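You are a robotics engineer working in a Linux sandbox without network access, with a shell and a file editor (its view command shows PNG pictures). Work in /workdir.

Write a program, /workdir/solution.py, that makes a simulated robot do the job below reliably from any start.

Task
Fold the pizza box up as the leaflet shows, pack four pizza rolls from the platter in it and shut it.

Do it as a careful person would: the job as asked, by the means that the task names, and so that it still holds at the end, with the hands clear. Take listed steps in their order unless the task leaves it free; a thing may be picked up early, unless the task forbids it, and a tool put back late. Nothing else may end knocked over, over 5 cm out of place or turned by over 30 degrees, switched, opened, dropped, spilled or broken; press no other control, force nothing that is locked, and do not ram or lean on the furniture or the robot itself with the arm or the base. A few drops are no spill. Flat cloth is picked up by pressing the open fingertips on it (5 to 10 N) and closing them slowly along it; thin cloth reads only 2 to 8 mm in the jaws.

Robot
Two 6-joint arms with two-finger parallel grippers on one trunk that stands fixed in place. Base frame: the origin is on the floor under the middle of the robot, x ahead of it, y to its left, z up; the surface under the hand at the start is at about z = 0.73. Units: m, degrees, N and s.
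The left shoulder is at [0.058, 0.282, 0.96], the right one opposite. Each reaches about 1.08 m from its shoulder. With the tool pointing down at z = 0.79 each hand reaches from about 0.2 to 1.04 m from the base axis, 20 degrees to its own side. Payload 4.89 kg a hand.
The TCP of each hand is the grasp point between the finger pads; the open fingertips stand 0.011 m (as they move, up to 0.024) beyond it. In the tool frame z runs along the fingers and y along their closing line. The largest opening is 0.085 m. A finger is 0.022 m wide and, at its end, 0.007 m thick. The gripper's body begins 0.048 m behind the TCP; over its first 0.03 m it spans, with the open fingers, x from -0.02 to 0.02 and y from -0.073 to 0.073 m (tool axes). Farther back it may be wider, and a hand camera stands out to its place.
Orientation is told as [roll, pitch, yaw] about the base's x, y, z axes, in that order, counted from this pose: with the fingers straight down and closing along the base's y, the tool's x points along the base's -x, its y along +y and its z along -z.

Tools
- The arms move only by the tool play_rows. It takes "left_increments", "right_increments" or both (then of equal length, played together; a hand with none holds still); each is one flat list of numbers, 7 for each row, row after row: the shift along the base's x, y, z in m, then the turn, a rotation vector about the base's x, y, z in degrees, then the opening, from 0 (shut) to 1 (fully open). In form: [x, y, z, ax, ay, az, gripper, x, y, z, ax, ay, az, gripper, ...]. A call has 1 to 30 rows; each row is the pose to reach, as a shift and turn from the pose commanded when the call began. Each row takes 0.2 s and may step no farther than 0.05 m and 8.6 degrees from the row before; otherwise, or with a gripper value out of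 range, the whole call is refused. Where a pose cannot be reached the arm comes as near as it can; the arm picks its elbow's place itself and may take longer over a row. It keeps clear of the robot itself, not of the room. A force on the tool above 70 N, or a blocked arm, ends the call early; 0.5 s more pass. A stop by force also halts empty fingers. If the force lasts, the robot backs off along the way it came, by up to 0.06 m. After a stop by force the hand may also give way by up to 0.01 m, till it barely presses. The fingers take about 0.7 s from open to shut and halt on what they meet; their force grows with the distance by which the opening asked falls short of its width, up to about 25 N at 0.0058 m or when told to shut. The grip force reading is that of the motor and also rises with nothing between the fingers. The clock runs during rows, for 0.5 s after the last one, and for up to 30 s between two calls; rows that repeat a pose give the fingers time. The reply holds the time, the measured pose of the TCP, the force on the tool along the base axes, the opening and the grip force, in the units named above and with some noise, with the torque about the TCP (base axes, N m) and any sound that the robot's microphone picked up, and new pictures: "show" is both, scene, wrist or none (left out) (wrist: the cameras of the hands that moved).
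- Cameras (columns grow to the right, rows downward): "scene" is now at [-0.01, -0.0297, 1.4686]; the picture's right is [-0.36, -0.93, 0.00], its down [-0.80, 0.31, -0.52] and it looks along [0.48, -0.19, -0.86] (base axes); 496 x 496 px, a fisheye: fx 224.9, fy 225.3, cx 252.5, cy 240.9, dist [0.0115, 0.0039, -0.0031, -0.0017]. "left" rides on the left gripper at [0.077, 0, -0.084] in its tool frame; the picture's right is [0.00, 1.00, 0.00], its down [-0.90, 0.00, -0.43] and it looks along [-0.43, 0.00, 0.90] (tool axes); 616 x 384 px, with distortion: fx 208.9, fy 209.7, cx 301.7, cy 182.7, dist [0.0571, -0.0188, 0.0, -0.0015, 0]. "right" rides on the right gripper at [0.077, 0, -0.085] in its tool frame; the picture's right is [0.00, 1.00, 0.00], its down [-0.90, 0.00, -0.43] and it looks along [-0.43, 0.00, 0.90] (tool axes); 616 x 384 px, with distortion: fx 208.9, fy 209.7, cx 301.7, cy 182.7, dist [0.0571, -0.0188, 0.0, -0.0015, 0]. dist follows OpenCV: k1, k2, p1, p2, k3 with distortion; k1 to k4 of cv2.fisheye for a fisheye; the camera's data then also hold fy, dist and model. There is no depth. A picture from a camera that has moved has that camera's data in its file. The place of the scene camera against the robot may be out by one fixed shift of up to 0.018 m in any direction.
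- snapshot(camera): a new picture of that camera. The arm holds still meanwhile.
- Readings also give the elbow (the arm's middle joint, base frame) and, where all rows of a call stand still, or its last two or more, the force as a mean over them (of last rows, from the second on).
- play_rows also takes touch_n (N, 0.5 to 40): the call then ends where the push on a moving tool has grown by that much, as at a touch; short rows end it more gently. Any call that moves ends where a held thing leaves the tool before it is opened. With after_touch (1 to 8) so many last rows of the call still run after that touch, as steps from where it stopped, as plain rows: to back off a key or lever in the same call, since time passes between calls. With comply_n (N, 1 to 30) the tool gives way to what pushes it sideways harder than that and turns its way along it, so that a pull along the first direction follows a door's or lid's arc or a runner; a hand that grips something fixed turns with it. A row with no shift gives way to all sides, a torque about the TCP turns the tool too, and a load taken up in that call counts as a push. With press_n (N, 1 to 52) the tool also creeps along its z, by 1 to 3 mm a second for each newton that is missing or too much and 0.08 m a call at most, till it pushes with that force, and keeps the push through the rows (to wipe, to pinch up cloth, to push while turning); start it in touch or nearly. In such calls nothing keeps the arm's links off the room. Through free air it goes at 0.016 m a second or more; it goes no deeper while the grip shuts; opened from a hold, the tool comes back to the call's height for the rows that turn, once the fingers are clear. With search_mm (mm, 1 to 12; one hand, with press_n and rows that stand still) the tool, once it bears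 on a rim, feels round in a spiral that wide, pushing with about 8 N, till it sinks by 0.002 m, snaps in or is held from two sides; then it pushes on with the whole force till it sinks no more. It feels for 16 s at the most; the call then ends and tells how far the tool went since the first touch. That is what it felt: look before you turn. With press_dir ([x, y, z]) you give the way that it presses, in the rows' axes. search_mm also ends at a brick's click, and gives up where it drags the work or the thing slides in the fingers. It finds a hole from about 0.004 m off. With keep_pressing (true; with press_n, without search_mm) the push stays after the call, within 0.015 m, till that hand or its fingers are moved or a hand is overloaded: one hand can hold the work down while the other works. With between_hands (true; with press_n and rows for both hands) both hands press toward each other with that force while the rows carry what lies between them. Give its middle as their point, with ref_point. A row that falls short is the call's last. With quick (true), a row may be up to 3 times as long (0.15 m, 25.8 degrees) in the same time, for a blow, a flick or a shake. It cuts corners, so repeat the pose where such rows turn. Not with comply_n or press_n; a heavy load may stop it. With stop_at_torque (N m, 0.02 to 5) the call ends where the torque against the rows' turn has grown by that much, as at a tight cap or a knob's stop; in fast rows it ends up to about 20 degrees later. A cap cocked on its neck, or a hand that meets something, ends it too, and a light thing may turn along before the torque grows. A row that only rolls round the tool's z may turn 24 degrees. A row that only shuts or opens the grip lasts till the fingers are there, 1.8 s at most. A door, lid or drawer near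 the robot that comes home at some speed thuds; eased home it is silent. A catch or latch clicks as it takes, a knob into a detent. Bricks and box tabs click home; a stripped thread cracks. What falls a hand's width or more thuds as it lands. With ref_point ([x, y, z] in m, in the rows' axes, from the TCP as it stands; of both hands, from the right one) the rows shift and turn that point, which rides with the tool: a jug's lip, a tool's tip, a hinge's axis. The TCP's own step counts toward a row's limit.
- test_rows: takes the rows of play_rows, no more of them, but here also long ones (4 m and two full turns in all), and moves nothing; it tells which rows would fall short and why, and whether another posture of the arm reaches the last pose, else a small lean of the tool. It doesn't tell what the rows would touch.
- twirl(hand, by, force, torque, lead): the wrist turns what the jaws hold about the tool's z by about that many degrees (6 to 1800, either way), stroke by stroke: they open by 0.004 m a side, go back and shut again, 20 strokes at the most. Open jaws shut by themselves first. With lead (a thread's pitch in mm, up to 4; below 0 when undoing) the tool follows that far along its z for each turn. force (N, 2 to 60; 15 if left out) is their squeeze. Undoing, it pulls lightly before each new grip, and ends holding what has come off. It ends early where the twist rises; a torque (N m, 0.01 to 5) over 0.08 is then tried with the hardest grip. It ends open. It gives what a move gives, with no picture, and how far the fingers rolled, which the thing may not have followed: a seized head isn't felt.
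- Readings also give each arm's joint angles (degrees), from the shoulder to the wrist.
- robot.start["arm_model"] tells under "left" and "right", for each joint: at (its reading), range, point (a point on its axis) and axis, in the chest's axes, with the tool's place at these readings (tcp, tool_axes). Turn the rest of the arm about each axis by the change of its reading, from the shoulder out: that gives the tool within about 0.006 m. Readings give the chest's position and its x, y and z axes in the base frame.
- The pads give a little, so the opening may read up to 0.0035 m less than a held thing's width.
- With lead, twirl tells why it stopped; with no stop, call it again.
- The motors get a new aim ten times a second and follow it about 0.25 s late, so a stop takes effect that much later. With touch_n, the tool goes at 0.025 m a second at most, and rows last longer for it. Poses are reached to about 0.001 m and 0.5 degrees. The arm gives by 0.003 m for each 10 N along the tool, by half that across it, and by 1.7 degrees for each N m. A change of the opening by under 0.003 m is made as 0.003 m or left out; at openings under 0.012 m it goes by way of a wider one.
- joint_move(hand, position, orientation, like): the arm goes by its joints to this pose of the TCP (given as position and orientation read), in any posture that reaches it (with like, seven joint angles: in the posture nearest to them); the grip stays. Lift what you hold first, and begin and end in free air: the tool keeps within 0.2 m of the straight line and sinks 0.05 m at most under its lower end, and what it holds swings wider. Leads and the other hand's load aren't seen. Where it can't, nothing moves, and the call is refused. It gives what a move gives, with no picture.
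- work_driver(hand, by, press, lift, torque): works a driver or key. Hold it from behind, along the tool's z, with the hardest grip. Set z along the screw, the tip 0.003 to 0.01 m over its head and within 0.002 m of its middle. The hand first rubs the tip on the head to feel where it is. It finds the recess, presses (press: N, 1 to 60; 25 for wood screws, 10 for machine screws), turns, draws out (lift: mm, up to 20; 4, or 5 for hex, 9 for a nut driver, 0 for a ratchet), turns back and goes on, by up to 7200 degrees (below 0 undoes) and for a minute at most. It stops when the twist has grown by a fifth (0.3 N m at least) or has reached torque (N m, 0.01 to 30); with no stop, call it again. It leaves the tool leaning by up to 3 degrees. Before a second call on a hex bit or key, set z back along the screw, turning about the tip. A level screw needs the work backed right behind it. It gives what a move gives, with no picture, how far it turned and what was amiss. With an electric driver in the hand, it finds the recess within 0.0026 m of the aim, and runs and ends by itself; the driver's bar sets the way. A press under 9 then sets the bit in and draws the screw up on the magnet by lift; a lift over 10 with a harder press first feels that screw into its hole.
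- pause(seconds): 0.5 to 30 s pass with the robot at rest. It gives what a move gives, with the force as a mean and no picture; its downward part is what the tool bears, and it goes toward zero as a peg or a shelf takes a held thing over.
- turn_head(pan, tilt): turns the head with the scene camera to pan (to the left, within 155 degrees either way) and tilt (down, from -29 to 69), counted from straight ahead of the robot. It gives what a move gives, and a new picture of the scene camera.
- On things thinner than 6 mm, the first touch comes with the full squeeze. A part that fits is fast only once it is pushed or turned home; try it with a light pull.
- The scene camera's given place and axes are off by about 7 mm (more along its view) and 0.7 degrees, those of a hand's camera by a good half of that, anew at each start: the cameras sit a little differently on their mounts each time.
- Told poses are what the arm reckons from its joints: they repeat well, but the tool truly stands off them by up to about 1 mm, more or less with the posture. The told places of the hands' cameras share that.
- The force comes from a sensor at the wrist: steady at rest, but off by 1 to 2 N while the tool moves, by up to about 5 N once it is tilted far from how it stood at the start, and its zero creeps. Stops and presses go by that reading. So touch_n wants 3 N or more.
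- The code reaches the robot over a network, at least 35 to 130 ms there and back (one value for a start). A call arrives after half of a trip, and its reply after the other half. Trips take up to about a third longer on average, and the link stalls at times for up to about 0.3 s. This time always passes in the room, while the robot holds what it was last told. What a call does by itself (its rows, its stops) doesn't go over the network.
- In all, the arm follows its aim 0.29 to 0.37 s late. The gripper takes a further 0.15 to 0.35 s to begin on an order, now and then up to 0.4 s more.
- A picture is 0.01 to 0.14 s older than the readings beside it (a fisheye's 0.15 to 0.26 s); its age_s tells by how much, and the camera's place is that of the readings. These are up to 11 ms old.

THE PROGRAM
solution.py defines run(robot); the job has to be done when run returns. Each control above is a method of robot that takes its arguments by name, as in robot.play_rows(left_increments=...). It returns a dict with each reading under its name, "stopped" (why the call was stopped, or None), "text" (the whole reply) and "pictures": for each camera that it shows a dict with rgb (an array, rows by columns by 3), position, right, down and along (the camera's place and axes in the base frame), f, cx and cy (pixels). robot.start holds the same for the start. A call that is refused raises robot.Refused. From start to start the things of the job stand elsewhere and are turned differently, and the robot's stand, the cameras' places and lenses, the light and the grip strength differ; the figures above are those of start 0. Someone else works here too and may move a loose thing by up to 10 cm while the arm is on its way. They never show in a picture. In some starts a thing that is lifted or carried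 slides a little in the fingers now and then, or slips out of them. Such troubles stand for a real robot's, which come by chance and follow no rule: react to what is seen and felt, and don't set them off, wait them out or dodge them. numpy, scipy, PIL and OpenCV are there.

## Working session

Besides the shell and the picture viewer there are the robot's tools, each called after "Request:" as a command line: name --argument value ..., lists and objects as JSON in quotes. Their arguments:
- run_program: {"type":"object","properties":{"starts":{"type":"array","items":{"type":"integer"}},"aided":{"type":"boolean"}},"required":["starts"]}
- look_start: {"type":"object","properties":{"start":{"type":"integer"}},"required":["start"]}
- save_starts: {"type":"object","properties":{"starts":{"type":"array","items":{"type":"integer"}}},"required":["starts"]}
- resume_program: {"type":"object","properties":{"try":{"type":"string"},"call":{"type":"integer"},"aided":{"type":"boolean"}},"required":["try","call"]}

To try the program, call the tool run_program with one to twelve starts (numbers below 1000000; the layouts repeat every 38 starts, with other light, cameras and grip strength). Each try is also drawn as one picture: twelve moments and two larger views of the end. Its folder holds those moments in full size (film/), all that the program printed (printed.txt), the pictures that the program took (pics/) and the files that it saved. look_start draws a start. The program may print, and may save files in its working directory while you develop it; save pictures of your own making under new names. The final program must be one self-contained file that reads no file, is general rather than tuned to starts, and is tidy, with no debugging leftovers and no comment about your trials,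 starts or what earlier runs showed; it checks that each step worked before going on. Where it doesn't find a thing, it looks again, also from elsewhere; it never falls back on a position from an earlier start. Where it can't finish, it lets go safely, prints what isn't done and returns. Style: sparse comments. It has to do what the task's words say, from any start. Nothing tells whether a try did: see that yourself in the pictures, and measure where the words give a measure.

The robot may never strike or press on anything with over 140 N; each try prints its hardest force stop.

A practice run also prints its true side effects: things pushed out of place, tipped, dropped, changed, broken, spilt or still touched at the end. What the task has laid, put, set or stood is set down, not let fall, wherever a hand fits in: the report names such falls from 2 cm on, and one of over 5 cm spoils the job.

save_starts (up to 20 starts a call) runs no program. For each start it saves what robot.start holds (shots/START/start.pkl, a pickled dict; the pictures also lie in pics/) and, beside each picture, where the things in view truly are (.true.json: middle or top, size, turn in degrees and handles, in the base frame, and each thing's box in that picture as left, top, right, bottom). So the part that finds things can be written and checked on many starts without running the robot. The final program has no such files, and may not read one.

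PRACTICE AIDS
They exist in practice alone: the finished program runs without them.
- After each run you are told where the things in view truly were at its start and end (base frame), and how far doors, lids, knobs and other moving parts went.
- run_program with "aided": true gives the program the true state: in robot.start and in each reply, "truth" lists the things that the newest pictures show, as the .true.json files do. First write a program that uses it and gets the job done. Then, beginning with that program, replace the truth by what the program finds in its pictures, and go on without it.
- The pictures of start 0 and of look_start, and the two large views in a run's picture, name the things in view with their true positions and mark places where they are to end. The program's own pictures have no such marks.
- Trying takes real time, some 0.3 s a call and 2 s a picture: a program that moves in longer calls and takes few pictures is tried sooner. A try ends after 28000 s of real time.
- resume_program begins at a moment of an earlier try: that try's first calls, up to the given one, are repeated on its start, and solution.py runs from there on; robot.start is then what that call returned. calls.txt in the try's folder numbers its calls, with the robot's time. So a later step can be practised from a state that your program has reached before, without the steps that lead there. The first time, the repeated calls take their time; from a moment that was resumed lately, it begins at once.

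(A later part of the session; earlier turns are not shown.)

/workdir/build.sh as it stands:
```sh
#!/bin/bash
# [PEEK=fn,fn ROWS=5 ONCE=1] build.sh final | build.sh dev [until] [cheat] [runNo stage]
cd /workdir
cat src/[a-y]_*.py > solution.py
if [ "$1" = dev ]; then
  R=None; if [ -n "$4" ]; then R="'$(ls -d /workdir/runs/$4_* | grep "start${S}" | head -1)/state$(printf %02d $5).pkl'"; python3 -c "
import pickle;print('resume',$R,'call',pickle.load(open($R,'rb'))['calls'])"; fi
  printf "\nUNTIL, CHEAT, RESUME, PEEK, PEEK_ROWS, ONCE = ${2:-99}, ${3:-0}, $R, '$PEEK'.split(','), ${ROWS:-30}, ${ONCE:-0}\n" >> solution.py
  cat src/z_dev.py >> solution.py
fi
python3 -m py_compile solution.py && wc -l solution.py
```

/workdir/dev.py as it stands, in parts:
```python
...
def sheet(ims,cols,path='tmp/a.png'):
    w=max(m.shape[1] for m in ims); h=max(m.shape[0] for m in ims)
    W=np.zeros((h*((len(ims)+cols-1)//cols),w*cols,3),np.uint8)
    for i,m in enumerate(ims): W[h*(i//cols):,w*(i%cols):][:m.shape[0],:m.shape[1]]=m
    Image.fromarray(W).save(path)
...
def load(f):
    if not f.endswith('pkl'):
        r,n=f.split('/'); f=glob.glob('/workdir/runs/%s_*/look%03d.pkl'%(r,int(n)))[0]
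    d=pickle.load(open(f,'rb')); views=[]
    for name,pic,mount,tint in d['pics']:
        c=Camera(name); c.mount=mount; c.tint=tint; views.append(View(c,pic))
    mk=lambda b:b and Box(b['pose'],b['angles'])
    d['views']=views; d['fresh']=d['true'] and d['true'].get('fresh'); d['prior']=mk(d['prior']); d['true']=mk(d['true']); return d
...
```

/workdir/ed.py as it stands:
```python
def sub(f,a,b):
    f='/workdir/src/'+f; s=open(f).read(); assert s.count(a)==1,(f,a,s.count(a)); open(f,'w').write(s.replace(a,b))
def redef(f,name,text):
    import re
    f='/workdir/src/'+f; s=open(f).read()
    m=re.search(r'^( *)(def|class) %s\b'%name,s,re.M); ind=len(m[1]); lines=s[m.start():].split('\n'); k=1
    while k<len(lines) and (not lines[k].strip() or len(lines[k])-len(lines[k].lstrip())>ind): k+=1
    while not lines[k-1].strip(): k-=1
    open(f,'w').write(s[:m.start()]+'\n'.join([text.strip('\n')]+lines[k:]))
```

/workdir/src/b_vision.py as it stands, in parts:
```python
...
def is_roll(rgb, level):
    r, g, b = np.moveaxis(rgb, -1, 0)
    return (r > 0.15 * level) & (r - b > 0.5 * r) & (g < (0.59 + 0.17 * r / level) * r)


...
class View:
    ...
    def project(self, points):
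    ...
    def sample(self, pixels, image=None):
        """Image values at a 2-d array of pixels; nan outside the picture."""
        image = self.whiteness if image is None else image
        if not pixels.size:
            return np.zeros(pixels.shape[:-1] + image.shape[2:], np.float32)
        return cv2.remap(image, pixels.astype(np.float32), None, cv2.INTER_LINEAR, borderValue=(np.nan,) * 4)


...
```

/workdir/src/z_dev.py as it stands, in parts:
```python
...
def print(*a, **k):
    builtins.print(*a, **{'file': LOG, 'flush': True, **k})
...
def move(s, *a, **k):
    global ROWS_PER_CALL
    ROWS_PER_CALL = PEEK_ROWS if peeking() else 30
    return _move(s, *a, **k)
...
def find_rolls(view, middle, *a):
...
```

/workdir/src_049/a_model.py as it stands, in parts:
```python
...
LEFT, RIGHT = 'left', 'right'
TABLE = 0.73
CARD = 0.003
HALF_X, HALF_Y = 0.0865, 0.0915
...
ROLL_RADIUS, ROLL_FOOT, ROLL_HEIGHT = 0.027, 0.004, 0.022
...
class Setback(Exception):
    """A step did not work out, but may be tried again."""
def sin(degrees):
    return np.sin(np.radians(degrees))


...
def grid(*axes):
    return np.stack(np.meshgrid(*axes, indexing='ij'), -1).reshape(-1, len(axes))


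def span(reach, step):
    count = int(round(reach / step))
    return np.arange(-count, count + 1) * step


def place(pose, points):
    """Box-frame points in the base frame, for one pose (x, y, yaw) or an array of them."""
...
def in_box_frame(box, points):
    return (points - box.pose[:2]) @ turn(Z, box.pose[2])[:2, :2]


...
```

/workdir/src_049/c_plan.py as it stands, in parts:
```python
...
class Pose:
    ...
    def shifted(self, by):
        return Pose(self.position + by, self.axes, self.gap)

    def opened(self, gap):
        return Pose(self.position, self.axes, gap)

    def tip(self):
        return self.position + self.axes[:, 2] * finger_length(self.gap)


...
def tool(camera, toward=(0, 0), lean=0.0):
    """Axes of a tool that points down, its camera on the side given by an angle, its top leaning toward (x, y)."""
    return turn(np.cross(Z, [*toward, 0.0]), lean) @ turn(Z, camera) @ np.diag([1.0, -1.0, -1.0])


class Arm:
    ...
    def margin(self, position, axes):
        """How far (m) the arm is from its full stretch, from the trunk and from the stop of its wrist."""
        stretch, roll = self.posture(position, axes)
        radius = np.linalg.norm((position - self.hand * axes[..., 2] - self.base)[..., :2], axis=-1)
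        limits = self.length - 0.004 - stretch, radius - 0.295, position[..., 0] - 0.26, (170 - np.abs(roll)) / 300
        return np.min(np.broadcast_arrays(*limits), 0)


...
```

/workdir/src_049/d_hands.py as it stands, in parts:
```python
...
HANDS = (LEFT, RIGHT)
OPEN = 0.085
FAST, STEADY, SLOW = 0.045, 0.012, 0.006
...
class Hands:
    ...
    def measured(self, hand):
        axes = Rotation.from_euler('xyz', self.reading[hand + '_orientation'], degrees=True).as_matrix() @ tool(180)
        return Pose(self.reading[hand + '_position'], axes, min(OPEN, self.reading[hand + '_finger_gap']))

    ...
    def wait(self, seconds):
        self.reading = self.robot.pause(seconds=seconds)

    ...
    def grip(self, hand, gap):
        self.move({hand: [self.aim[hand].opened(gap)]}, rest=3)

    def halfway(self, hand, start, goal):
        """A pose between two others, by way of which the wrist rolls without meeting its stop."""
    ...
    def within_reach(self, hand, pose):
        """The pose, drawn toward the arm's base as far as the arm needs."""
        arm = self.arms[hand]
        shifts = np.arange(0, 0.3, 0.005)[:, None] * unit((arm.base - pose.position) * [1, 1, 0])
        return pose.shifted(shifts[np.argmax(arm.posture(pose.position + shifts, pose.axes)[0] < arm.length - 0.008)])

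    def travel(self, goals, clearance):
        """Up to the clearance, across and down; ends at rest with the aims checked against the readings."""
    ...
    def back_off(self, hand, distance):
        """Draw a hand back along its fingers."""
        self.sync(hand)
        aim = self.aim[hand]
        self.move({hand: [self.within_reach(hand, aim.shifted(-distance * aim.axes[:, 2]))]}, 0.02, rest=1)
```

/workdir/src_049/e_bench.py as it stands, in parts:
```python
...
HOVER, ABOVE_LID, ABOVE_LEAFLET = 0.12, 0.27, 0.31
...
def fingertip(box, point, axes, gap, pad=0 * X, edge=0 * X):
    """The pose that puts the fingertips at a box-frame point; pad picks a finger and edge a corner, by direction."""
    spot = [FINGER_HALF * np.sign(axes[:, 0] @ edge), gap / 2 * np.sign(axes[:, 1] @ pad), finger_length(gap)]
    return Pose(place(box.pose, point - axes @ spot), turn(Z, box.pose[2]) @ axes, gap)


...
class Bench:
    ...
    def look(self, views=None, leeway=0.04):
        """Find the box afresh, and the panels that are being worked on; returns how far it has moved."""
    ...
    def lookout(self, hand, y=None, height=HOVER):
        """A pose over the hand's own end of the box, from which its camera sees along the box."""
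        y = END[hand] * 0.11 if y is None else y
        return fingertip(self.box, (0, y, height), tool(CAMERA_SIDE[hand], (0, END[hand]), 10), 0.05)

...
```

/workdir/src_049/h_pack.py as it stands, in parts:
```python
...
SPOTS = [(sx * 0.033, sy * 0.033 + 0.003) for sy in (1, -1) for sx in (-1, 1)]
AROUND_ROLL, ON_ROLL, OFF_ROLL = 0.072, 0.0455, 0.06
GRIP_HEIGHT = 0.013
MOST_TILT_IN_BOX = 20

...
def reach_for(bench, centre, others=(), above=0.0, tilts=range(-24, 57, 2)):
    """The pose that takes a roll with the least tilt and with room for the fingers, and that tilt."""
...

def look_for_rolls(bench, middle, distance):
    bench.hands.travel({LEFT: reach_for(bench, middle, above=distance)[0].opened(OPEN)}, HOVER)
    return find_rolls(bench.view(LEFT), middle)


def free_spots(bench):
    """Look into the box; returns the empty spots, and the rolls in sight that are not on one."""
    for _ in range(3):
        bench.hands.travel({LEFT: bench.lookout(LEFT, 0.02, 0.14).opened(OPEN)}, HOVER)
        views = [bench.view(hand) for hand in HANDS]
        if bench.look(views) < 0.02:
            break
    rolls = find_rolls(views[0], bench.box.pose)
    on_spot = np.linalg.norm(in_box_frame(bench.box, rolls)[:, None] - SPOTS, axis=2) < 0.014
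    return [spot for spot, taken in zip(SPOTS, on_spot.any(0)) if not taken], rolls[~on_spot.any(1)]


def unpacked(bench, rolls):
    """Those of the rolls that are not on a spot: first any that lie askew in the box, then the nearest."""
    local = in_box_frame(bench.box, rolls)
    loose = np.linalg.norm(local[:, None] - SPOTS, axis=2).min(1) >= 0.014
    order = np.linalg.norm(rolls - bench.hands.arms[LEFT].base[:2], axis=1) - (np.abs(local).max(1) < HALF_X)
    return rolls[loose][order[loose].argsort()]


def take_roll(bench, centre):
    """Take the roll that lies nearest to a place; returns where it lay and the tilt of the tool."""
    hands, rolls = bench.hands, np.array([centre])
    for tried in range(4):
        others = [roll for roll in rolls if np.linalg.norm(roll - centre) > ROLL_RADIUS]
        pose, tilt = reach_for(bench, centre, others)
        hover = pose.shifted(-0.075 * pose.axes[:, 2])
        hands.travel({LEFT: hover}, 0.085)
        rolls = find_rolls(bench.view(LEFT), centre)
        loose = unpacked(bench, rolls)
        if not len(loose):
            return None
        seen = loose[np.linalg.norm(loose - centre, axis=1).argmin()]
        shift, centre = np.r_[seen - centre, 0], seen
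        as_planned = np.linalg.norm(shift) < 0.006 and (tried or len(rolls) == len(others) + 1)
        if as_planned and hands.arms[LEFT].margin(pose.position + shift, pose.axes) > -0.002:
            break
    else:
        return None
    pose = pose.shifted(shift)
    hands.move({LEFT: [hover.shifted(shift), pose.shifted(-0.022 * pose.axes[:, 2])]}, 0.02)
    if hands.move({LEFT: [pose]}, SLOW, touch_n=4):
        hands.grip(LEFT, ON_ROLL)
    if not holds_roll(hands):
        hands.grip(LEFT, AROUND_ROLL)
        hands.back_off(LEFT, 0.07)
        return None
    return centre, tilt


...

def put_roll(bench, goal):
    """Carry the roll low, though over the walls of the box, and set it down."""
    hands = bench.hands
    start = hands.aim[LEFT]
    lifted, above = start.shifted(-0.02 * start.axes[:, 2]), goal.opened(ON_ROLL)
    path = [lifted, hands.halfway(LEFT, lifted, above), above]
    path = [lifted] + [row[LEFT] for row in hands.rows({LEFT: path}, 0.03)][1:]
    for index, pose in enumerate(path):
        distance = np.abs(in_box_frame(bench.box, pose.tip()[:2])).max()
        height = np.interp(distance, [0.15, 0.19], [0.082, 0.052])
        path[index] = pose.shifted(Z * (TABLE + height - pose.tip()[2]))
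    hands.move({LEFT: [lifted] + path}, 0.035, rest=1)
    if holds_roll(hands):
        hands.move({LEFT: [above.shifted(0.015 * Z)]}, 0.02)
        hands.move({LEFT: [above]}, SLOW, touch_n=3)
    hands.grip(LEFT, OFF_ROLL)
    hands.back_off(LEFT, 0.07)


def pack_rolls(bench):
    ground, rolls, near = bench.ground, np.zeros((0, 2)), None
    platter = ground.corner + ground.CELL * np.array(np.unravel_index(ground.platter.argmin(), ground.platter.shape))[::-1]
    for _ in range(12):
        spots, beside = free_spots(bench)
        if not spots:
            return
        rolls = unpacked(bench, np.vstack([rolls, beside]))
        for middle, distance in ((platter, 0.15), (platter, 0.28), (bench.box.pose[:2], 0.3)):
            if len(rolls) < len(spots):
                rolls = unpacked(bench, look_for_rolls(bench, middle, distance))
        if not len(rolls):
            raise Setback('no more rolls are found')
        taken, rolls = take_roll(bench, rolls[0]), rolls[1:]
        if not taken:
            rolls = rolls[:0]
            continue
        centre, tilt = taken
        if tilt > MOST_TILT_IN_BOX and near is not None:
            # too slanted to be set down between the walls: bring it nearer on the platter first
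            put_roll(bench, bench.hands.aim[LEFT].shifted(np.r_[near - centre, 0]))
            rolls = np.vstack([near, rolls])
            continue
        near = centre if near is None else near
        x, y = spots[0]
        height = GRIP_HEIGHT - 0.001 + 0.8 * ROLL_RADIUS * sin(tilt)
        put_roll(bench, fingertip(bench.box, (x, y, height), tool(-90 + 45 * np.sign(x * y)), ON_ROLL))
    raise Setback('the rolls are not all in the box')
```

```bash
cd /workdir; for s in 22 5; do echo == $s; sort -s -k1,1 runs/052_start$s/log.txt | cut -c1-110 | sed 's/ tilt 0//'; done
```

```text
== 22
A 50.0/6.0 HT1 z0.5 57.2/0.2 47.6/4.0 | 47.6/3.4 | 47.6/2.7 sag 0
A 46.0/5.2 z2.0 46.0/4.1 46.0/4.9 | 46.0/4.1 | 46.0/4.6 sag 1
A 46.8/4.4 z2.0 46.8/4.5 46.8/4.5 | 46.8/3.8 | 46.8/3.6 sag 1
A 46.0/4.5 z2.0 46.0/4.4 46.0/4.5 | 46.0/4.3 | 46.0/4.5 sag 1
A 48.4/6.7 HT1 z0.6 56.8/0.0 46.4/3.8 | 46.4/4.1 | 46.4/3.4 sag 1
A 46.0/4.8 z2.0 46.0/4.7 46.0/4.2 | 46.0/4.2 | 46.0/4.0 sag 0
A 45.6/19.7 z3.7 48.0/4.8 48.0/1.1 | 48.4/1.7 HT1 | 48.4/1.7 sag -1
A 48.0/2.7 z1.9 48.0/2.4 48.0/2.7 | 48.0/2.1 | 48.0/2.2 sag 0
A 48.0/6.9 HT1 z-0.2 48.0/2.3 48.0/1.9 | 48.0/2.2 | 48.0/2.3 sag 0
A 50.4/8.3 HT1 z0.1 48.0/1.7 48.0/2.1 | 47.6/1.6 | 47.6/2.3 sag 1
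A 48.0/3.0 z1.9 48.0/2.3 48.0/2.5 | 48.0/1.6 | 48.0/1.8 sag 1
A 49.2/4.3 HT1 z0.6 47.6/2.5 47.6/2.1 | 47.6/2.5 | 47.6/2.4 sag -1
B 46.8/18.9 z0.6 49.2/1.0 49.2/1.4 | 49.2/1.4 HT1 | 49.2/1.0 sag 0
B 49.2/1.5 z1.7 49.2/1.6 49.2/0.9 | 49.2/1.3 | 49.2/1.5 sag 0
B 49.6/1.2 HT1 z-0.2 49.6/1.5 49.6/1.1 | 49.6/1.1 | 49.6/1.2 sag 0
B 48.4/2.2 z1.0 48.4/2.2 48.8/2.4 | 48.4/1.9 | 48.4/1.5 sag 0
B 48.0/2.8 z2.0 48.0/2.4 48.0/2.7 | 48.0/1.6 | 48.0/2.0 sag 0
B 48.8/1.3 z2.4 48.8/1.9 48.8/2.1 | 48.8/2.2 | 48.8/1.5 sag 0
B 49.6/0.8 HT1 z-0.2 49.6/0.4 49.6/1.0 | 49.6/1.2 | 49.6/1.7 sag 0
B 48.0/2.2 z1.7 48.0/3.0 48.0/2.8 | 48.0/2.6 | 48.0/2.2 sag 1
B 50.0/3.0 HT1 z-0.2 49.6/0.8 49.6/1.3 | 49.6/0.9 | 49.6/1.0 sag 0
B 50.0/2.2 HT1 z-0.3 56.0/1.4 58.4/0.0 | 48.4/0.1 | 48.4/0.1 sag 28
B 49.2/1.2 HT1 z-0.3 49.2/0.9 49.2/0.7 | 49.2/0.9 | 49.2/0.6 sag 0
B 48.8/1.3 z0.8 48.8/1.8 48.8/1.1 | 48.8/1.4 | 48.8/1.7 sag 0
C 47.6/3.2 z1.6 47.2/3.1 47.2/3.2 | 47.2/2.2 | 47.2/2.8 sag 1
C 49.6/5.6 HT1 z-0.2 54.0/2.1 52.4/0.0 | 48.4/1.8 | 48.4/2.6 sag 0
C 49.2/2.3 HT1 z-0.4 49.2/1.6 49.2/1.7 | 49.2/1.5 | 49.2/1.2 sag 0
C 46.8/4.6 z1.9 46.8/3.4 46.8/3.9 | 46.8/2.8 | 46.8/2.9 sag 0
C 46.8/18.3 z0.6 49.2/3.6 48.4/1.6 | 48.4/1.5 | 48.4/1.2 sag 0
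C 49.2/0.6 HT1 z-0.2 49.2/1.3 49.2/1.0 | 49.2/0.5 | 49.2/1.1 sag 0
C 48.8/1.3 HT1 z-0.3 48.8/1.2 48.8/1.6 | 48.8/1.2 | 48.8/1.3 sag -1
C 46.8/2.8 z1.5 46.8/2.8 46.8/3.1 | 46.8/2.6 | 46.8/2.6 sag 0
C 49.2/1.4 HT1 z-0.8 48.8/1.4 48.8/1.4 | 48.8/1.8 | 48.8/1.6 sag -1
C 55.2/1.6 HT1 z-0.4 48.0/2.4 48.0/2.1 | 48.0/2.2 | 48.0/1.9 sag 1
C 55.6/1.6 HT1 z0.0 52.4/0.0 43.2/11.2 | 49.2/1.4 | 49.2/0.9 sag -1
C 47.2/2.8 z2.3 47.2/2.5 47.2/3.1 | 46.8/2.9 | 46.8/2.3 sag 1
== 5
A 48.0/2.9 z1.6 48.0/3.2 48.0/2.6 | 48.0/2.0 | 48.0/1.9 sag 0
A 47.6/3.4 z3.5 47.6/3.4 47.6/3.2 | 47.6/2.8 | 47.6/3.0 sag 0
A 47.2/2.8 z1.2 47.2/3.5 47.2/3.5 | 47.2/2.9 | 47.2/2.7 sag 1
A 48.0/2.1 HT1 z0.7 48.0/2.5 48.0/2.7 | 48.0/2.0 | 48.0/2.5 sag 0
A 47.2/3.6 z3.3 47.2/3.0 47.2/3.2 | 47.2/2.8 | 47.2/3.1 sag 1
A 47.6/1.2 z1.5 48.0/2.2 48.0/2.2 | 48.0/1.9 | 48.0/1.9 sag 0
A 46.8/2.7 z1.5 46.8/3.3 46.8/3.5 | 46.8/2.7 | 46.8/2.6 sag 6 tilt 1
A 47.6/3.0 z3.6 47.6/2.9 47.6/2.3 | 47.6/2.5 | 47.6/2.1 sag 0
A 47.6/3.3 z3.4 47.6/2.9 47.6/3.3 | 47.6/2.1 | 47.6/2.2 sag 1 tilt 1
A 48.0/2.8 z3.0 48.4/2.6 48.4/2.0 | 47.6/1.3 HT4 | 46.8/0.1 sag 28
A 47.6/3.5 z4.2 47.6/3.4 47.6/3.6 | 47.6/2.9 | 47.6/2.9 sag 1
A 44.5/27.8 z13.1 48.0/1.8 48.0/1.8 | 48.0/1.8 HT1 | 48.0/2.1 sag 0
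B 49.1/2.2 z2.8 49.5/2.4 49.5/2.2 | 49.1/2.3 | 49.1/1.3 sag 0
B 48.4/3.1 z3.3 48.4/2.8 48.4/2.9 | 48.4/3.1 | 48.4/2.6 sag 0
B 49.1/1.9 HT1 z1.0 49.1/2.0 49.1/2.1 | 49.1/2.2 | 49.1/1.8 sag 0
B 49.1/2.3 z2.5 49.1/2.0 49.1/2.0 | 49.1/1.9 | 49.1/1.7 sag 0
B 49.1/1.2 HT1 z0.2 49.1/1.7 49.1/2.1 | 49.1/1.8 | 49.1/1.6 sag -1
B 49.1/1.7 z2.8 49.5/2.6 49.5/1.9 | 49.1/1.5 | 49.1/1.7 sag 0
B 49.1/1.7 z1.9 49.1/2.2 49.1/2.3 | 49.1/1.7 | 49.1/1.8 sag 1
B 48.4/2.8 z1.7 48.4/2.3 48.4/2.7 | 48.4/2.4 | 48.4/2.1 sag 0
B 48.8/2.5 z3.3 49.1/2.2 49.1/2.5 | 49.1/1.9 | 49.1/2.2 sag 0
B 49.1/1.7 z2.0 49.1/1.5 49.1/1.1 | 49.1/1.3 | 49.1/1.4 sag 0
B 48.0/2.6 z3.7 48.4/2.9 48.4/2.6 | 48.0/2.2 | 48.0/1.9 sag 1
B 49.1/1.7 z2.1 49.1/1.3 49.1/0.4 | 49.1/0.8 | 49.1/1.0 sag 0
C 48.8/1.4 z0.8 48.8/1.6 48.8/1.6 | 48.8/1.6 | 48.8/1.0 sag 0
C 48.4/1.6 z0.8 48.8/1.6 48.8/1.9 | 48.8/1.5 | 48.8/1.7 sag 0
C 48.4/1.9 z1.6 48.4/2.1 48.4/2.1 | 48.4/2.1 | 48.4/1.4 sag 0
C 48.8/1.9 z1.9 48.8/1.8 48.8/2.1 | 48.8/2.1 | 48.8/1.6 sag 0
C 48.4/2.2 z2.2 48.8/2.2 48.8/2.5 | 48.4/1.5 | 48.4/2.0 sag 0
C 48.8/2.5 z2.7 48.8/2.1 48.8/1.8 | 48.8/1.9 | 48.8/2.0 sag 1
C 48.8/2.3 z2.1 48.8/2.6 48.8/2.8 | 48.8/2.2 | 48.8/1.7 sag 0
C 48.8/1.9 z2.5 48.8/2.4 48.8/2.5 | 48.8/1.8 | 48.8/1.9 sag 3
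C 48.8/2.9 z3.5 48.8/2.1 48.8/2.7 | 48.4/2.2 | 48.4/1.7 sag 0
C 48.8/3.1 z2.7 48.8/2.5 48.8/2.7 | 48.8/2.3 | 48.8/2.2 sag 0
C 48.8/2.5 z2.2 48.8/2.2 48.8/1.8 | 48.8/1.8 | 48.8/2.1 sag 0
C 48.4/1.2 z1.9 48.4/1.8 48.4/1.7 | 48.4/1.5 | 48.4/1.5 sag 0
```

```bash
cd /workdir && ls runs/049_start31/roll*.pkl | tr '\n' ' ' | sed 's/runs.049_start31.//g'; cat > t1.py <<'E'
from dev import *
ims=[]
for f in ('049_start31/roll319','049_start31/roll353','049_start18/'+sorted(glob.glob('runs/049_start18/roll*'))[-1][-11:-4],'049_start22/'+sorted(glob.glob('runs/049_start22/roll*'))[-1][-11:-4]):
    d=load('runs/'+f+'.pkl'); v=d['views'][0]
    im=np.hstack([v.picture['rgb'][::-1,::-1][20:300,170:450],np.dstack([is_roll(v.rgb,v.level)*255]*3).astype(np.uint8)[::-1,::-1][20:300,170:450]]); ims.append(im)
sheet(ims,2)
E
python3 t1.py
```

```text
roll289.pkl roll291.pkl roll293.pkl roll295.pkl roll306.pkl roll308.pkl roll310.pkl roll319.pkl roll321.pkl roll323.pkl roll325.pkl roll331.pkl roll333.pkl roll335.pkl roll337.pkl roll353.pkl roll355.pkl roll357.pkl roll359.pkl roll367.pkl roll369.pkl roll371.pkl roll373.pkl 
```

View /workdir/tmp/a.png

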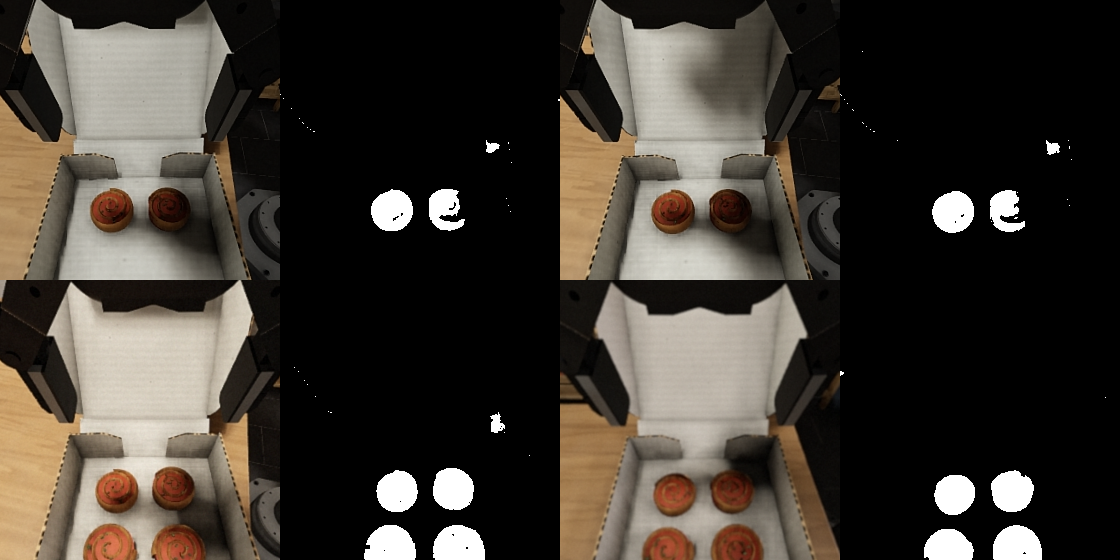

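```bash
cd /workdir && cat > t2.py <<'E'
from dev import *
import sys
fs=[f for p in sys.argv[1:] for f in sorted(glob.glob('runs/%s*/roll*.pkl'%p))]
miss=false=n=0; errs=[]
for f in fs:
    d=load(f); v=d['views'][0]; got=find_rolls(v,d['middle']); T=d['rolls']
    e=[np.linalg.norm(T-g,axis=1).min() for g in got]; errs+=[x for x in e if x<.012]; n+=len(got)
    if any(x>.006 for x in e): print(f[5:],d['who'],np.round(e,3))
    # darkened copies
    for k in (.45,.3):
        lv=v.level; rgb=v.rgb.copy(); v.rgb=rgb*k+np.random.randn(*rgb.shape).astype(np.float32)*1.5; g2=find_rolls(v,d['middle']); v.rgb=rgb
        miss+=max(0,len(got)-len(g2)); false+=max(0,len(g2)-len(got))
print(len(fs),'views',n,'rolls, err %.1f mm'%(np.mean(errs)*1e3),'dark: missed',miss,'extra',false)
E
python3 t2.py 049; python3 - <<'E'
from ed import *
sub('b_vision.py','''(r > 0.15 * level) & (r - b > 0.5 * r) &''','''(r - b > np.maximum(0.5 * r, 0.035 * level)) &''')
E
python3 t2.py 049; cat rolltest.py | head -20
```

```text
123 views 272 rolls, err 1.9 mm dark: missed 260 extra 0
123 views 277 rolls, err 1.8 mm dark: missed 90 extra 0
from dev import *
ims=[]
for s in range(38):
    st=cam.start(s); T=cam.truth(s); rolls=np.array([x['centre'][:2] for k,x in T.items() if k.startswith('roll')]); box=Box(truepose(T))
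    c=Camera('left'); c.balance(st['pictures']['left'],box); v=View(c,st['pictures']['left'])
    got=find_rolls(v,rolls.mean(0)); e=[np.linalg.norm(rolls-g,axis=1).min()*1000 for g in got]
    print(s,np.int32(e),end=' | ')
    p=np.int32(v.project(np.r_[rolls.mean(0),.745])); p=np.clip(p,70,[616-70,384-70]); sl=(slice(p[1]-70,p[1]+70),slice(p[0]-70,p[0]+70))
    ims+=[v.picture['rgb'][sl],np.uint8(is_roll(v.rgb,v.level)[sl][...,None]*[255,255,255])]
sheet(ims,12)
```

```bash
cd /workdir && python3 - <<'E'
from ed import *
sub('h_pack.py','''AROUND_ROLL, ON_ROLL, OFF_ROLL = 0.072, 0.0455, 0.06
GRIP_HEIGHT = 0.013
''','''AROUND_ROLL, ON_ROLL, OFF_ROLL = 0.072, 0.0478, 0.061
GRIP_HEIGHT = 0.008
''')
redef('h_pack.py','look_for_rolls','''
def look_for_rolls(bench):
    """Look for rolls over the platter, then over the table round it and round the box."""
    ground, box = bench.ground, bench.box.pose[:2]
    platter = ground.corner + ground.CELL * np.array(divmod(ground.platter.argmin(), ground.SIZE))[::-1]
    for middle, distance in ((platter, 0.15), (platter, 0.28), ((platter + box) / 2, 0.28), (box, 0.3)):
        with contextlib.suppress(Setback):
            bench.hands.travel({LEFT: reach_for(bench, middle, above=distance)[0].opened(OPEN)}, HOVER)
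        rolls = unpacked(bench, find_rolls(bench.view(LEFT), middle, 0.1 + distance))
        if len(rolls):
            return rolls
    raise Setback('no more rolls are found')
''')
redef('h_pack.py','free_spots','''
def free_spots(bench):
    """Look into the box; returns the empty spots, and the rolls in sight that are not on one."""
    for _ in range(3):
        bench.hands.travel({LEFT: bench.lookout(LEFT, 0.02, 0.14).opened(OPEN)}, HOVER)
        views = [bench.view(hand) for hand in HANDS]
        if bench.look(views, np.inf) < 0.02:
            break
    view, loose = views[0], unpacked(bench, find_rolls(views[0], bench.box.pose))
    tops = np.c_[SPOTS, np.full(4, CARD + ROLL_HEIGHT)][:, None] + grid(span(0.012, 0.004), span(0.012, 0.004), [0])
    red, _, blue = np.moveaxis(view.sample(view.project(place(bench.box.pose, tops)), view.rgb), -1, 0)
    filled = np.mean(blue < 0.6 * red, 1) > 0.6
    askew = (np.linalg.norm(in_box_frame(bench.box, loose)[:, None] - SPOTS, axis=2) < 0.035).any(0)
    return [spot for spot, done in zip(SPOTS, filled & ~askew) if not done], loose
''')
redef('h_pack.py','take_roll','''
def take_roll(bench, rolls):
    """Take the first of the rolls, where it is seen from close by; returns where it lay and the tilt of the tool."""
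    hands, centre = bench.hands, rolls[0]
    for _ in range(4):
        others = [roll for roll in rolls if np.linalg.norm(roll - centre) > ROLL_RADIUS]
        pose, tilt = reach_for(bench, centre, others)
        hover = pose.shifted(-0.08 * pose.axes[:, 2])
        hands.travel({LEFT: hover}, 0.085)
        rolls = find_rolls(bench.view(LEFT), centre)
        loose = unpacked(bench, rolls)
        if not len(loose):
            return None
        seen = loose[np.linalg.norm(loose - centre, axis=1).argmin()]
        shift, centre = np.r_[seen - centre, 0], seen
        if np.linalg.norm(shift) < 0.006 and hands.arms[LEFT].margin(pose.position + shift, pose.axes) > -0.002:
            break
    else:
        return None
    pose = pose.shifted(shift)
    hands.move({LEFT: [hover.shifted(shift), pose.shifted(-0.027 * pose.axes[:, 2])]}, 0.02)
    if hands.move({LEFT: [pose]}, SLOW, touch_n=4) and grip_roll(hands):
        return centre, tilt
    hands.grip(LEFT, AROUND_ROLL)
    hands.back_off(LEFT, 0.08)
    return None
''')
redef('h_pack.py','holds_roll','''
def grip_roll(hands):
    """Close lightly on a roll; tells whether the fingers come to rest with something between them."""
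    hands.move({LEFT: [hands.aim[LEFT].opened(ON_ROLL)]})
    felt = []
    for _ in range(10):
        hands.wait(0.5)
        felt.append((hands.measured(LEFT).gap, hands.reading[LEFT + '_finger_force']))
        gaps, forces = np.transpose(felt[-3:])
        if len(gaps) == 3 and np.ptp(gaps) < 0.001 and forces.max() < 6:
            return forces.mean() > 0.4
    return False
''')
redef('h_pack.py','put_roll','''
def put_roll(bench, goal, tilt):
    """Carry the roll low, though over the other rolls and the walls of the box, and set it down."""
    hands = bench.hands
    start, goal = hands.aim[LEFT], goal.opened(ON_ROLL)

    def raised(pose):
        distance = np.abs(in_box_frame(bench.box, pose.tip()[:2])).max()
        height = np.interp(distance, [0.15, 0.19], [0.072, 0.045]) + ROLL_RADIUS * sin(min(tilt, MOST_TILT_IN_BOX))
        return hands.within_reach(LEFT, pose.shifted(Z * (TABLE + height - pose.tip()[2])))

    lifted = start.shifted(-0.02 * start.axes[:, 2])
    rows = hands.rows({LEFT: [lifted, hands.halfway(LEFT, lifted, goal), goal]}, 0.03)
    hands.move({LEFT: [lifted, raised(lifted)] + [raised(row[LEFT]) for row in rows[1:]]}, 0.035, rest=1)
    hands.move({LEFT: [goal.shifted(0.025 * Z)]}, 0.02)
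    hands.move({LEFT: [goal]}, SLOW, touch_n=3)
    hands.grip(LEFT, OFF_ROLL)
    hands.back_off(LEFT, 0.075)
''')
redef('h_pack.py','pack_rolls','''
def pack_rolls(bench):
    near = None
    for _ in range(12):
        spots, rolls = free_spots(bench)
        if not spots:
            return
        if not (np.abs(in_box_frame(bench.box, rolls)) < HALF_X).all(1).any():
            rolls = look_for_rolls(bench)
        taken = take_roll(bench, rolls)
        if not taken:
            continue
        centre, tilt = taken
        if tilt > MOST_TILT_IN_BOX and near is not None and np.linalg.norm(near - centre) > 2 * ROLL_RADIUS:
            # too slanted to be set down between the walls: bring it nearer on the platter first
            put_roll(bench, bench.hands.aim[LEFT].shifted(np.r_[near - centre, 0]), 0)
            continue
        near = centre if near is None else near
        x, y = spots[0]
        height = GRIP_HEIGHT + CARD - ROLL_FOOT + 0.8 * ROLL_RADIUS * sin(tilt)
        put_roll(bench, fingertip(bench.box, (x, y, height), tool(-90 + 45 * np.sign(x * y)), ON_ROLL), tilt)
    raise Setback('the rolls are not all in the box')
''')
E
cat dry.py | head -70
```

```text
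# dry.py starts...: kinematic dry run of all steps; prints rows with little margin and the least arm-arm distance
import glob, sys, pickle, traceback, numpy as np, cam
src=''.join(open(f).read() for f in sorted(glob.glob('/workdir/src/[a-y]_*.py'))).replace('raise Setback(','WARN(')
def WARN(*a): pass
exec(compile(src,'src','exec'))
from dev import truepose
np.set_printoptions(precision=3,suppress=True,linewidth=200)
def links(arm,p,axes):
    along=axes[:,2]; c=p-arm.hand*along-arm.base; r=max(np.hypot(*c[:2]),abs(arm.offset)); h=np.arctan2(c[1],c[0])+np.arcsin(arm.offset/r)
    ahead=np.array([np.cos(h),np.sin(h),0]); n=np.cross(Z,ahead); link=unit(np.cross(along,n)); w2=c-arm.wrist*link; s=-np.sign(arm.offset)
    w1=w2-s*n*.127; u,v=w2@ahead,w2[2]; d=min(np.hypot(u,v),.8169); a=np.arctan2(v,u)+np.arccos((.425**2+d*d-.392**2)/(2*.425*d))
    e=.425*(np.cos(a)*ahead+np.sin(a)*Z)
    P=[x+arm.base for x in (s*n*.138,e+s*n*.138,e+s*n*.007,w1,w2,c,c+along*.1,c+along*.19,c+along*(arm.hand+.015))]
    caps=[(P[0],P[1],.055,'upper'),(P[2],P[3],.042,'fore'),(P[3],P[4],.042,'w1'),(P[4],P[5],.042,'w2'),(P[5],P[6],.042,'w3'),(P[6],P[7],.04,'body'),(P[7],P[8],.012,'fing')]
    caps.append((p+axes@[.03,0,-.11],p+axes@[.08,0,-.09],.02,'cam'))
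    return caps
T9=np.linspace(0,1,9)[:,None]
def apart(A,B):
    pa=np.array([a+(b-a)*T9 for a,b,_,_ in A]); pb=np.array([a+(b-a)*T9 for a,b,_,_ in B])
    d=np.linalg.norm(pa[:,None,:,None]-pb[None,:,None],axis=-1).min((2,3))-np.array([x[2] for x in A])[:,None]-[x[2] for x in B]
    i,j=np.unravel_index(d.argmin(),d.shape); return d[i,j],A[i][3]+'-'+B[j][3]
class Fake:
    def __init__(s,n):
        s.start=cam.start(n); s.r=dict(s.start,stopped=None,text=''); s.rows=[]; s.step=0; s.t=0
        s.p={h:(np.array(s.start[h+'_position']),tool(180)) for h in HANDS}
    def pause(s,seconds): s.t+=seconds; return s.r
    def play_rows(s,**k):
        s.r=dict(s.r); p0=dict(s.p); who='.'.join([f.name for f in traceback.extract_stack() if f.name not in('move','play_rows','<module>','dry','<dictcomp>')][-3:])
        inc={h:np.reshape(k[h+'_increments'],(-1,7)) for h in HANDS if h+'_increments' in k}
        for i in range(len(next(iter(inc.values())))):
            for h,a in inc.items():
                s.p[h]=p0[h][0]+a[i,:3],Rotation.from_rotvec(a[i,3:6],degrees=True).as_matrix()@p0[h][1]
                s.r[h+'_position']=s.p[h][0].tolist(); s.r[h+'_orientation']=Rotation.from_matrix(s.p[h][1]@tool(180).T).as_euler('xyz',degrees=True).tolist()
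                s.r[h+'_finger_gap']=a[i,6]*OPEN+.002
            s.rows.append((s.step,who,list(inc),dict(s.p))); s.t+=.2
        s.t+=.6
        return s.r
def dry(n,verbose=True):
    global find_rolls,fit,agreement,put_roll,take_roll
    R=Fake(n); b=Bench(R); T=cam.truth(n); st=R.start; tp=truepose(T); b.box=Box(tp)
    for k,p in st['pictures'].items(): b.cameras[k].balance(p,b.box)
    V={k:View(b.cameras[k],p) for k,p in st['pictures'].items()}
    b.box=fit([V['left'],V['right']],b.box,mounts=[V['left'].mount,V['right'].mount]); b.ground=Ground(V.values(),b.box)
    rolls=[np.array(t['centre'][:2]) for t in T.values() if t['name']=='pizza roll']; rolls=[r for i,r in enumerate(rolls) if all(np.linalg.norm(r-q)>.02 for q in rolls[:i])]
    b.look=lambda *a,**k:0; b.view=lambda *a:None
    keep=find_rolls,fit,agreement,put_roll,take_roll,globals()['track'],globals()['Ground']
    find_rolls=lambda v,m,reach=.24:np.reshape([r for r in rolls if np.abs(r-m[:2]).max()<reach],(-1,2)); fit=lambda v,box,**k:box; agreement=lambda *a:(1,1)
    globals()['track']=lambda v,box,*a:box; globals()['Ground']=lambda *a:b.ground
    def put_roll(bench,goal):
        a=bench.hands.aim[LEFT].tip()[:2]; i=np.argmin([np.linalg.norm(r-a) for r in rolls]); keep[3](bench,goal); rolls[i]=rolls[i]+goal.tip()[:2]-a
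    pl=[]
    for R.step,(title,stage,f,*a) in enumerate(STEPS):
        if stage:
            slide_to_workplace(b,stage)
            if not pl or b.box.distance(pl[-1][1])>.001: pl.append((R.step,b.box.pose,stage.awkwardness(b.box.pose[None],b.ground,b.hands.arms)[0]**.5*1000))
        f(b,*a); b.unsure.clear()
    R.step=17; b.withdraw()
    find_rolls,fit,agreement,put_roll,take_roll,globals()['track'],globals()['Ground']=keep
    bad={}; near={}; leaf={}; L=T.get('pizza box leaflet')
    for step,who,moving,p in R.rows:
        C={h:links(b.hands.arms[h],*p[h]) for h in HANDS}
        for h in moving:
            m=float(b.hands.arms[h].margin(*p[h]))
            if m<min(0.003,bad.get((step,who,h),(9,))[0]):
                st_,roll=b.hands.arms[h].posture(*p[h]); kind='far' if st_>.79 else 'roll' if abs(roll)>165 else 'near'
                bad[step,who,h]=m,kind,np.int32(1000*np.r_[in_box_frame(Box([q for i,q,c in pl if i<=max(step,1)][-1]),p[h][0][:2]),p[h][0][2]-TABLE])
            if L:
                for a_,b_,r,nm in C[h][1:]:
                    q=(a_+(b_-a_)*T9-L['centre'])@turn(Z,L['yaw']); q[:,2]+=L['centre'][2]-TABLE
                    d=np.linalg.norm(np.c_[np.maximum(0,abs(q[:,0])-.21),np.maximum(0,(abs(q[:,1])-.0965*(1-np.clip(q[:,2]/.265,0,1)))*.94),np.maximum(0,q[:,2]-.265)],axis=1).min()-r
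```

```bash
cd /workdir && python3 - <<'E'
from ed import *
sub('h_pack.py','''        rolls = unpacked(bench, find_rolls(bench.view(LEFT), middle, 0.1 + distance))
        if len(rolls):
''','''        rolls = find_rolls(bench.view(LEFT), middle, 0.1 + distance)
        if len(unpacked(bench, rolls)):
''')
sub('h_pack.py','''    """Look into the box; returns the empty spots, and the rolls in sight that are not on one."""''','''    """Look into the box; returns the empty spots and the rolls in sight."""''')
sub('h_pack.py','''    view, loose = views[0], unpacked(bench, find_rolls(views[0], bench.box.pose))
''','''    view, rolls = views[0], find_rolls(views[0], bench.box.pose)
''')
sub('h_pack.py','''in_box_frame(bench.box, loose)[:, None] - SPOTS, axis=2) < 0.035).any(0)
    return [spot for spot, done in zip(SPOTS, filled & ~askew) if not done], loose
''','''in_box_frame(bench.box, unpacked(bench, rolls))[:, None] - SPOTS, axis=2) < 0.035).any(0)
    return [spot for spot, done in zip(SPOTS, filled & ~askew) if not done], rolls
''')
sub('h_pack.py','''"""Take the first of the rolls, where it is seen from close by; returns where it lay and the tilt of the tool."""
    hands, centre = bench.hands, rolls[0]''','''"""Take the next roll, where it is seen from close by; returns where it lay and the tilt of the tool."""
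    hands, centre = bench.hands, unpacked(bench, rolls)[0]''')
sub('h_pack.py','''(np.abs(in_box_frame(bench.box, rolls)) < HALF_X)''','''(np.abs(in_box_frame(bench.box, unpacked(bench, rolls))) < HALF_X)''')
s=open('dry.py').read()
s=s.replace("def put_roll(bench,goal):","def put_roll(bench,goal,tilt):").replace("keep[3](bench,goal);","keep[3](bench,goal,tilt);")
s=s.replace("s.r=dict(s.start,stopped=None,text='')","s.r=dict(s.start,stopped=None,text='',left_finger_force=2)")
s=s.replace("    pl=[]\n","""    def fs(bench):
        bench.hands.travel({LEFT: bench.lookout(LEFT, 0.02, 0.14).opened(OPEN)}, HOVER); r=find_rolls(0,bench.box.pose)
        on=(np.linalg.norm(in_box_frame(bench.box,r)[:,None]-SPOTS,axis=2)<.014).any(0); return [s for s,o in zip(SPOTS,on) if not o],r
    globals()['free_spots']=fs
    pl=[]
""")
open('dry.py','w').write(s)
E
cat dryall.sh; time bash dryall.sh 2>&1 | cut -c1-170 | head -90
```

```text
(NEAR=.015 python3 dry.py $(seq 0 18) > tmp/d1.txt &  NEAR=.015 python3 dry.py $(seq 19 37) > tmp/d2.txt; wait); cat tmp/d1.txt tmp/d2.txt | sed 's/| arms | leaf$//' | cut -c1-170
0 1:(0.60 -0.08 152)c11 t547 4 
1 1:(0.47 0.11 181)c5 t550 4 
2 1:(0.65 -0.12 152)c9 t547 4 
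3 1:(0.64 -0.07 149)c1 t543 4 
4 1:(0.64 -0.09 150)c1 t608 4 
     14 pack_rolls.take_roll.travel left -2 far [-196 -311  150]
     14 pack_rolls.take_roll left 1 far [-264 -373   26]
     14 pack_rolls.take_roll.grip_roll left 1 far [-264 -373   26]
5 1:(0.46 0.12 182)c9 13:(0.46 0.06 179)c1 t559 4 
6 1:(0.63 -0.07 150)c5 t565 4 
7 1:(0.63 -0.09 150)c3 t549 4 
8 1:(0.63 -0.10 149)c2 t542 4 
9 1:(0.63 -0.07 152)c0 t571 4 
10 1:(0.64 -0.09 150)c1 t547 4 
11 1:(0.57 -0.19 151)c4 9:(0.66 -0.13 146)c2 t553 4 
12 1:(0.46 0.11 184)c10 t548 4 
13 1:(0.58 -0.18 152)c4 9:(0.65 -0.11 148)c5 t556 4 
14 1:(0.61 -0.03 153)c3 t547 4 
15 1:(0.62 -0.04 153)c1 t543 4 
16 1:(0.62 -0.13 146)c9 t564 4 
17 1:(0.60 -0.05 155)c6 t538 4 
18 1:(0.64 -0.12 153)c6 t628 4 
     14 pack_rolls.take_roll left 0 far [-295 -266   24]
     14 pack_rolls.take_roll.grip_roll left 0 far [-295 -266   24]
19 1:(0.63 -0.09 150)c2 t543 4 
20 1:(0.63 -0.07 149)c7 t569 4 
21 1:(0.58 -0.16 152)c2 9:(0.63 -0.07 153)c4 t551 4 
22 1:(0.48 0.18 171)c7 13:(0.46 0.08 181)c5 t568 4 
23 1:(0.61 -0.19 151)c18 9:(0.67 -0.14 144)c5 t555 4 
24 1:(0.45 0.14 173)c11 13:(0.52 0.05 166)c4 t563 4 
25 1:(0.62 -0.09 150)c6 t540 4 
26 1:(0.63 -0.14 145)c11 t597 4 
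27 1:(0.65 -0.12 153)c7 t567 4 
     14 pack_rolls.take_roll left 0 far [-230 -383   28]
     14 pack_rolls.take_roll.grip_roll left 0 far [-230 -383   28]
28 1:(0.64 -0.09 151)c2 t598 4 
     14 pack_rolls.take_roll.travel left -0 far [-157 -421  154]
29 1:(0.65 -0.12 153)c8 t542 4 
30 1:(0.61 -0.03 154)c4 t544 4 
31 1:(0.59 -0.21 149)c20 9:(0.67 -0.14 144)c1 t623 4 
     14 pack_rolls.take_roll.travel left -3 far [-110 -261  152]
     14 pack_rolls.take_roll left 0 far [-195 -316   26]
     14 pack_rolls.take_roll.grip_roll left 0 far [-195 -316   26]
32 1:(0.48 0.20 170)c3 13:(0.46 0.08 181)c5 t563 4 
33 1:(0.48 0.20 170)c3 13:(0.46 0.08 181)c6 t564 4 
34 1:(0.54 0.10 162)c10 t549 4 
35 1:(0.63 -0.13 149)c9 t596 4 
36 1:(0.64 -0.03 148)c9 t530 4 
37 1:(0.64 -0.12 153)c6 t596 4 
real	0m55.648s
user	1m47.788s
sys	0m2.312s
```

```bash
cd /workdir && python3 - <<'E'
from ed import *
sub('e_bench.py','''            with contextlib.suppress(Setback):
                if self.holder and''','''            with contextlib.suppress(Setback, self.robot.Refused):
                if self.holder and''')
E
./build.sh dev 99 0
```

```text
1846 solution.py
```

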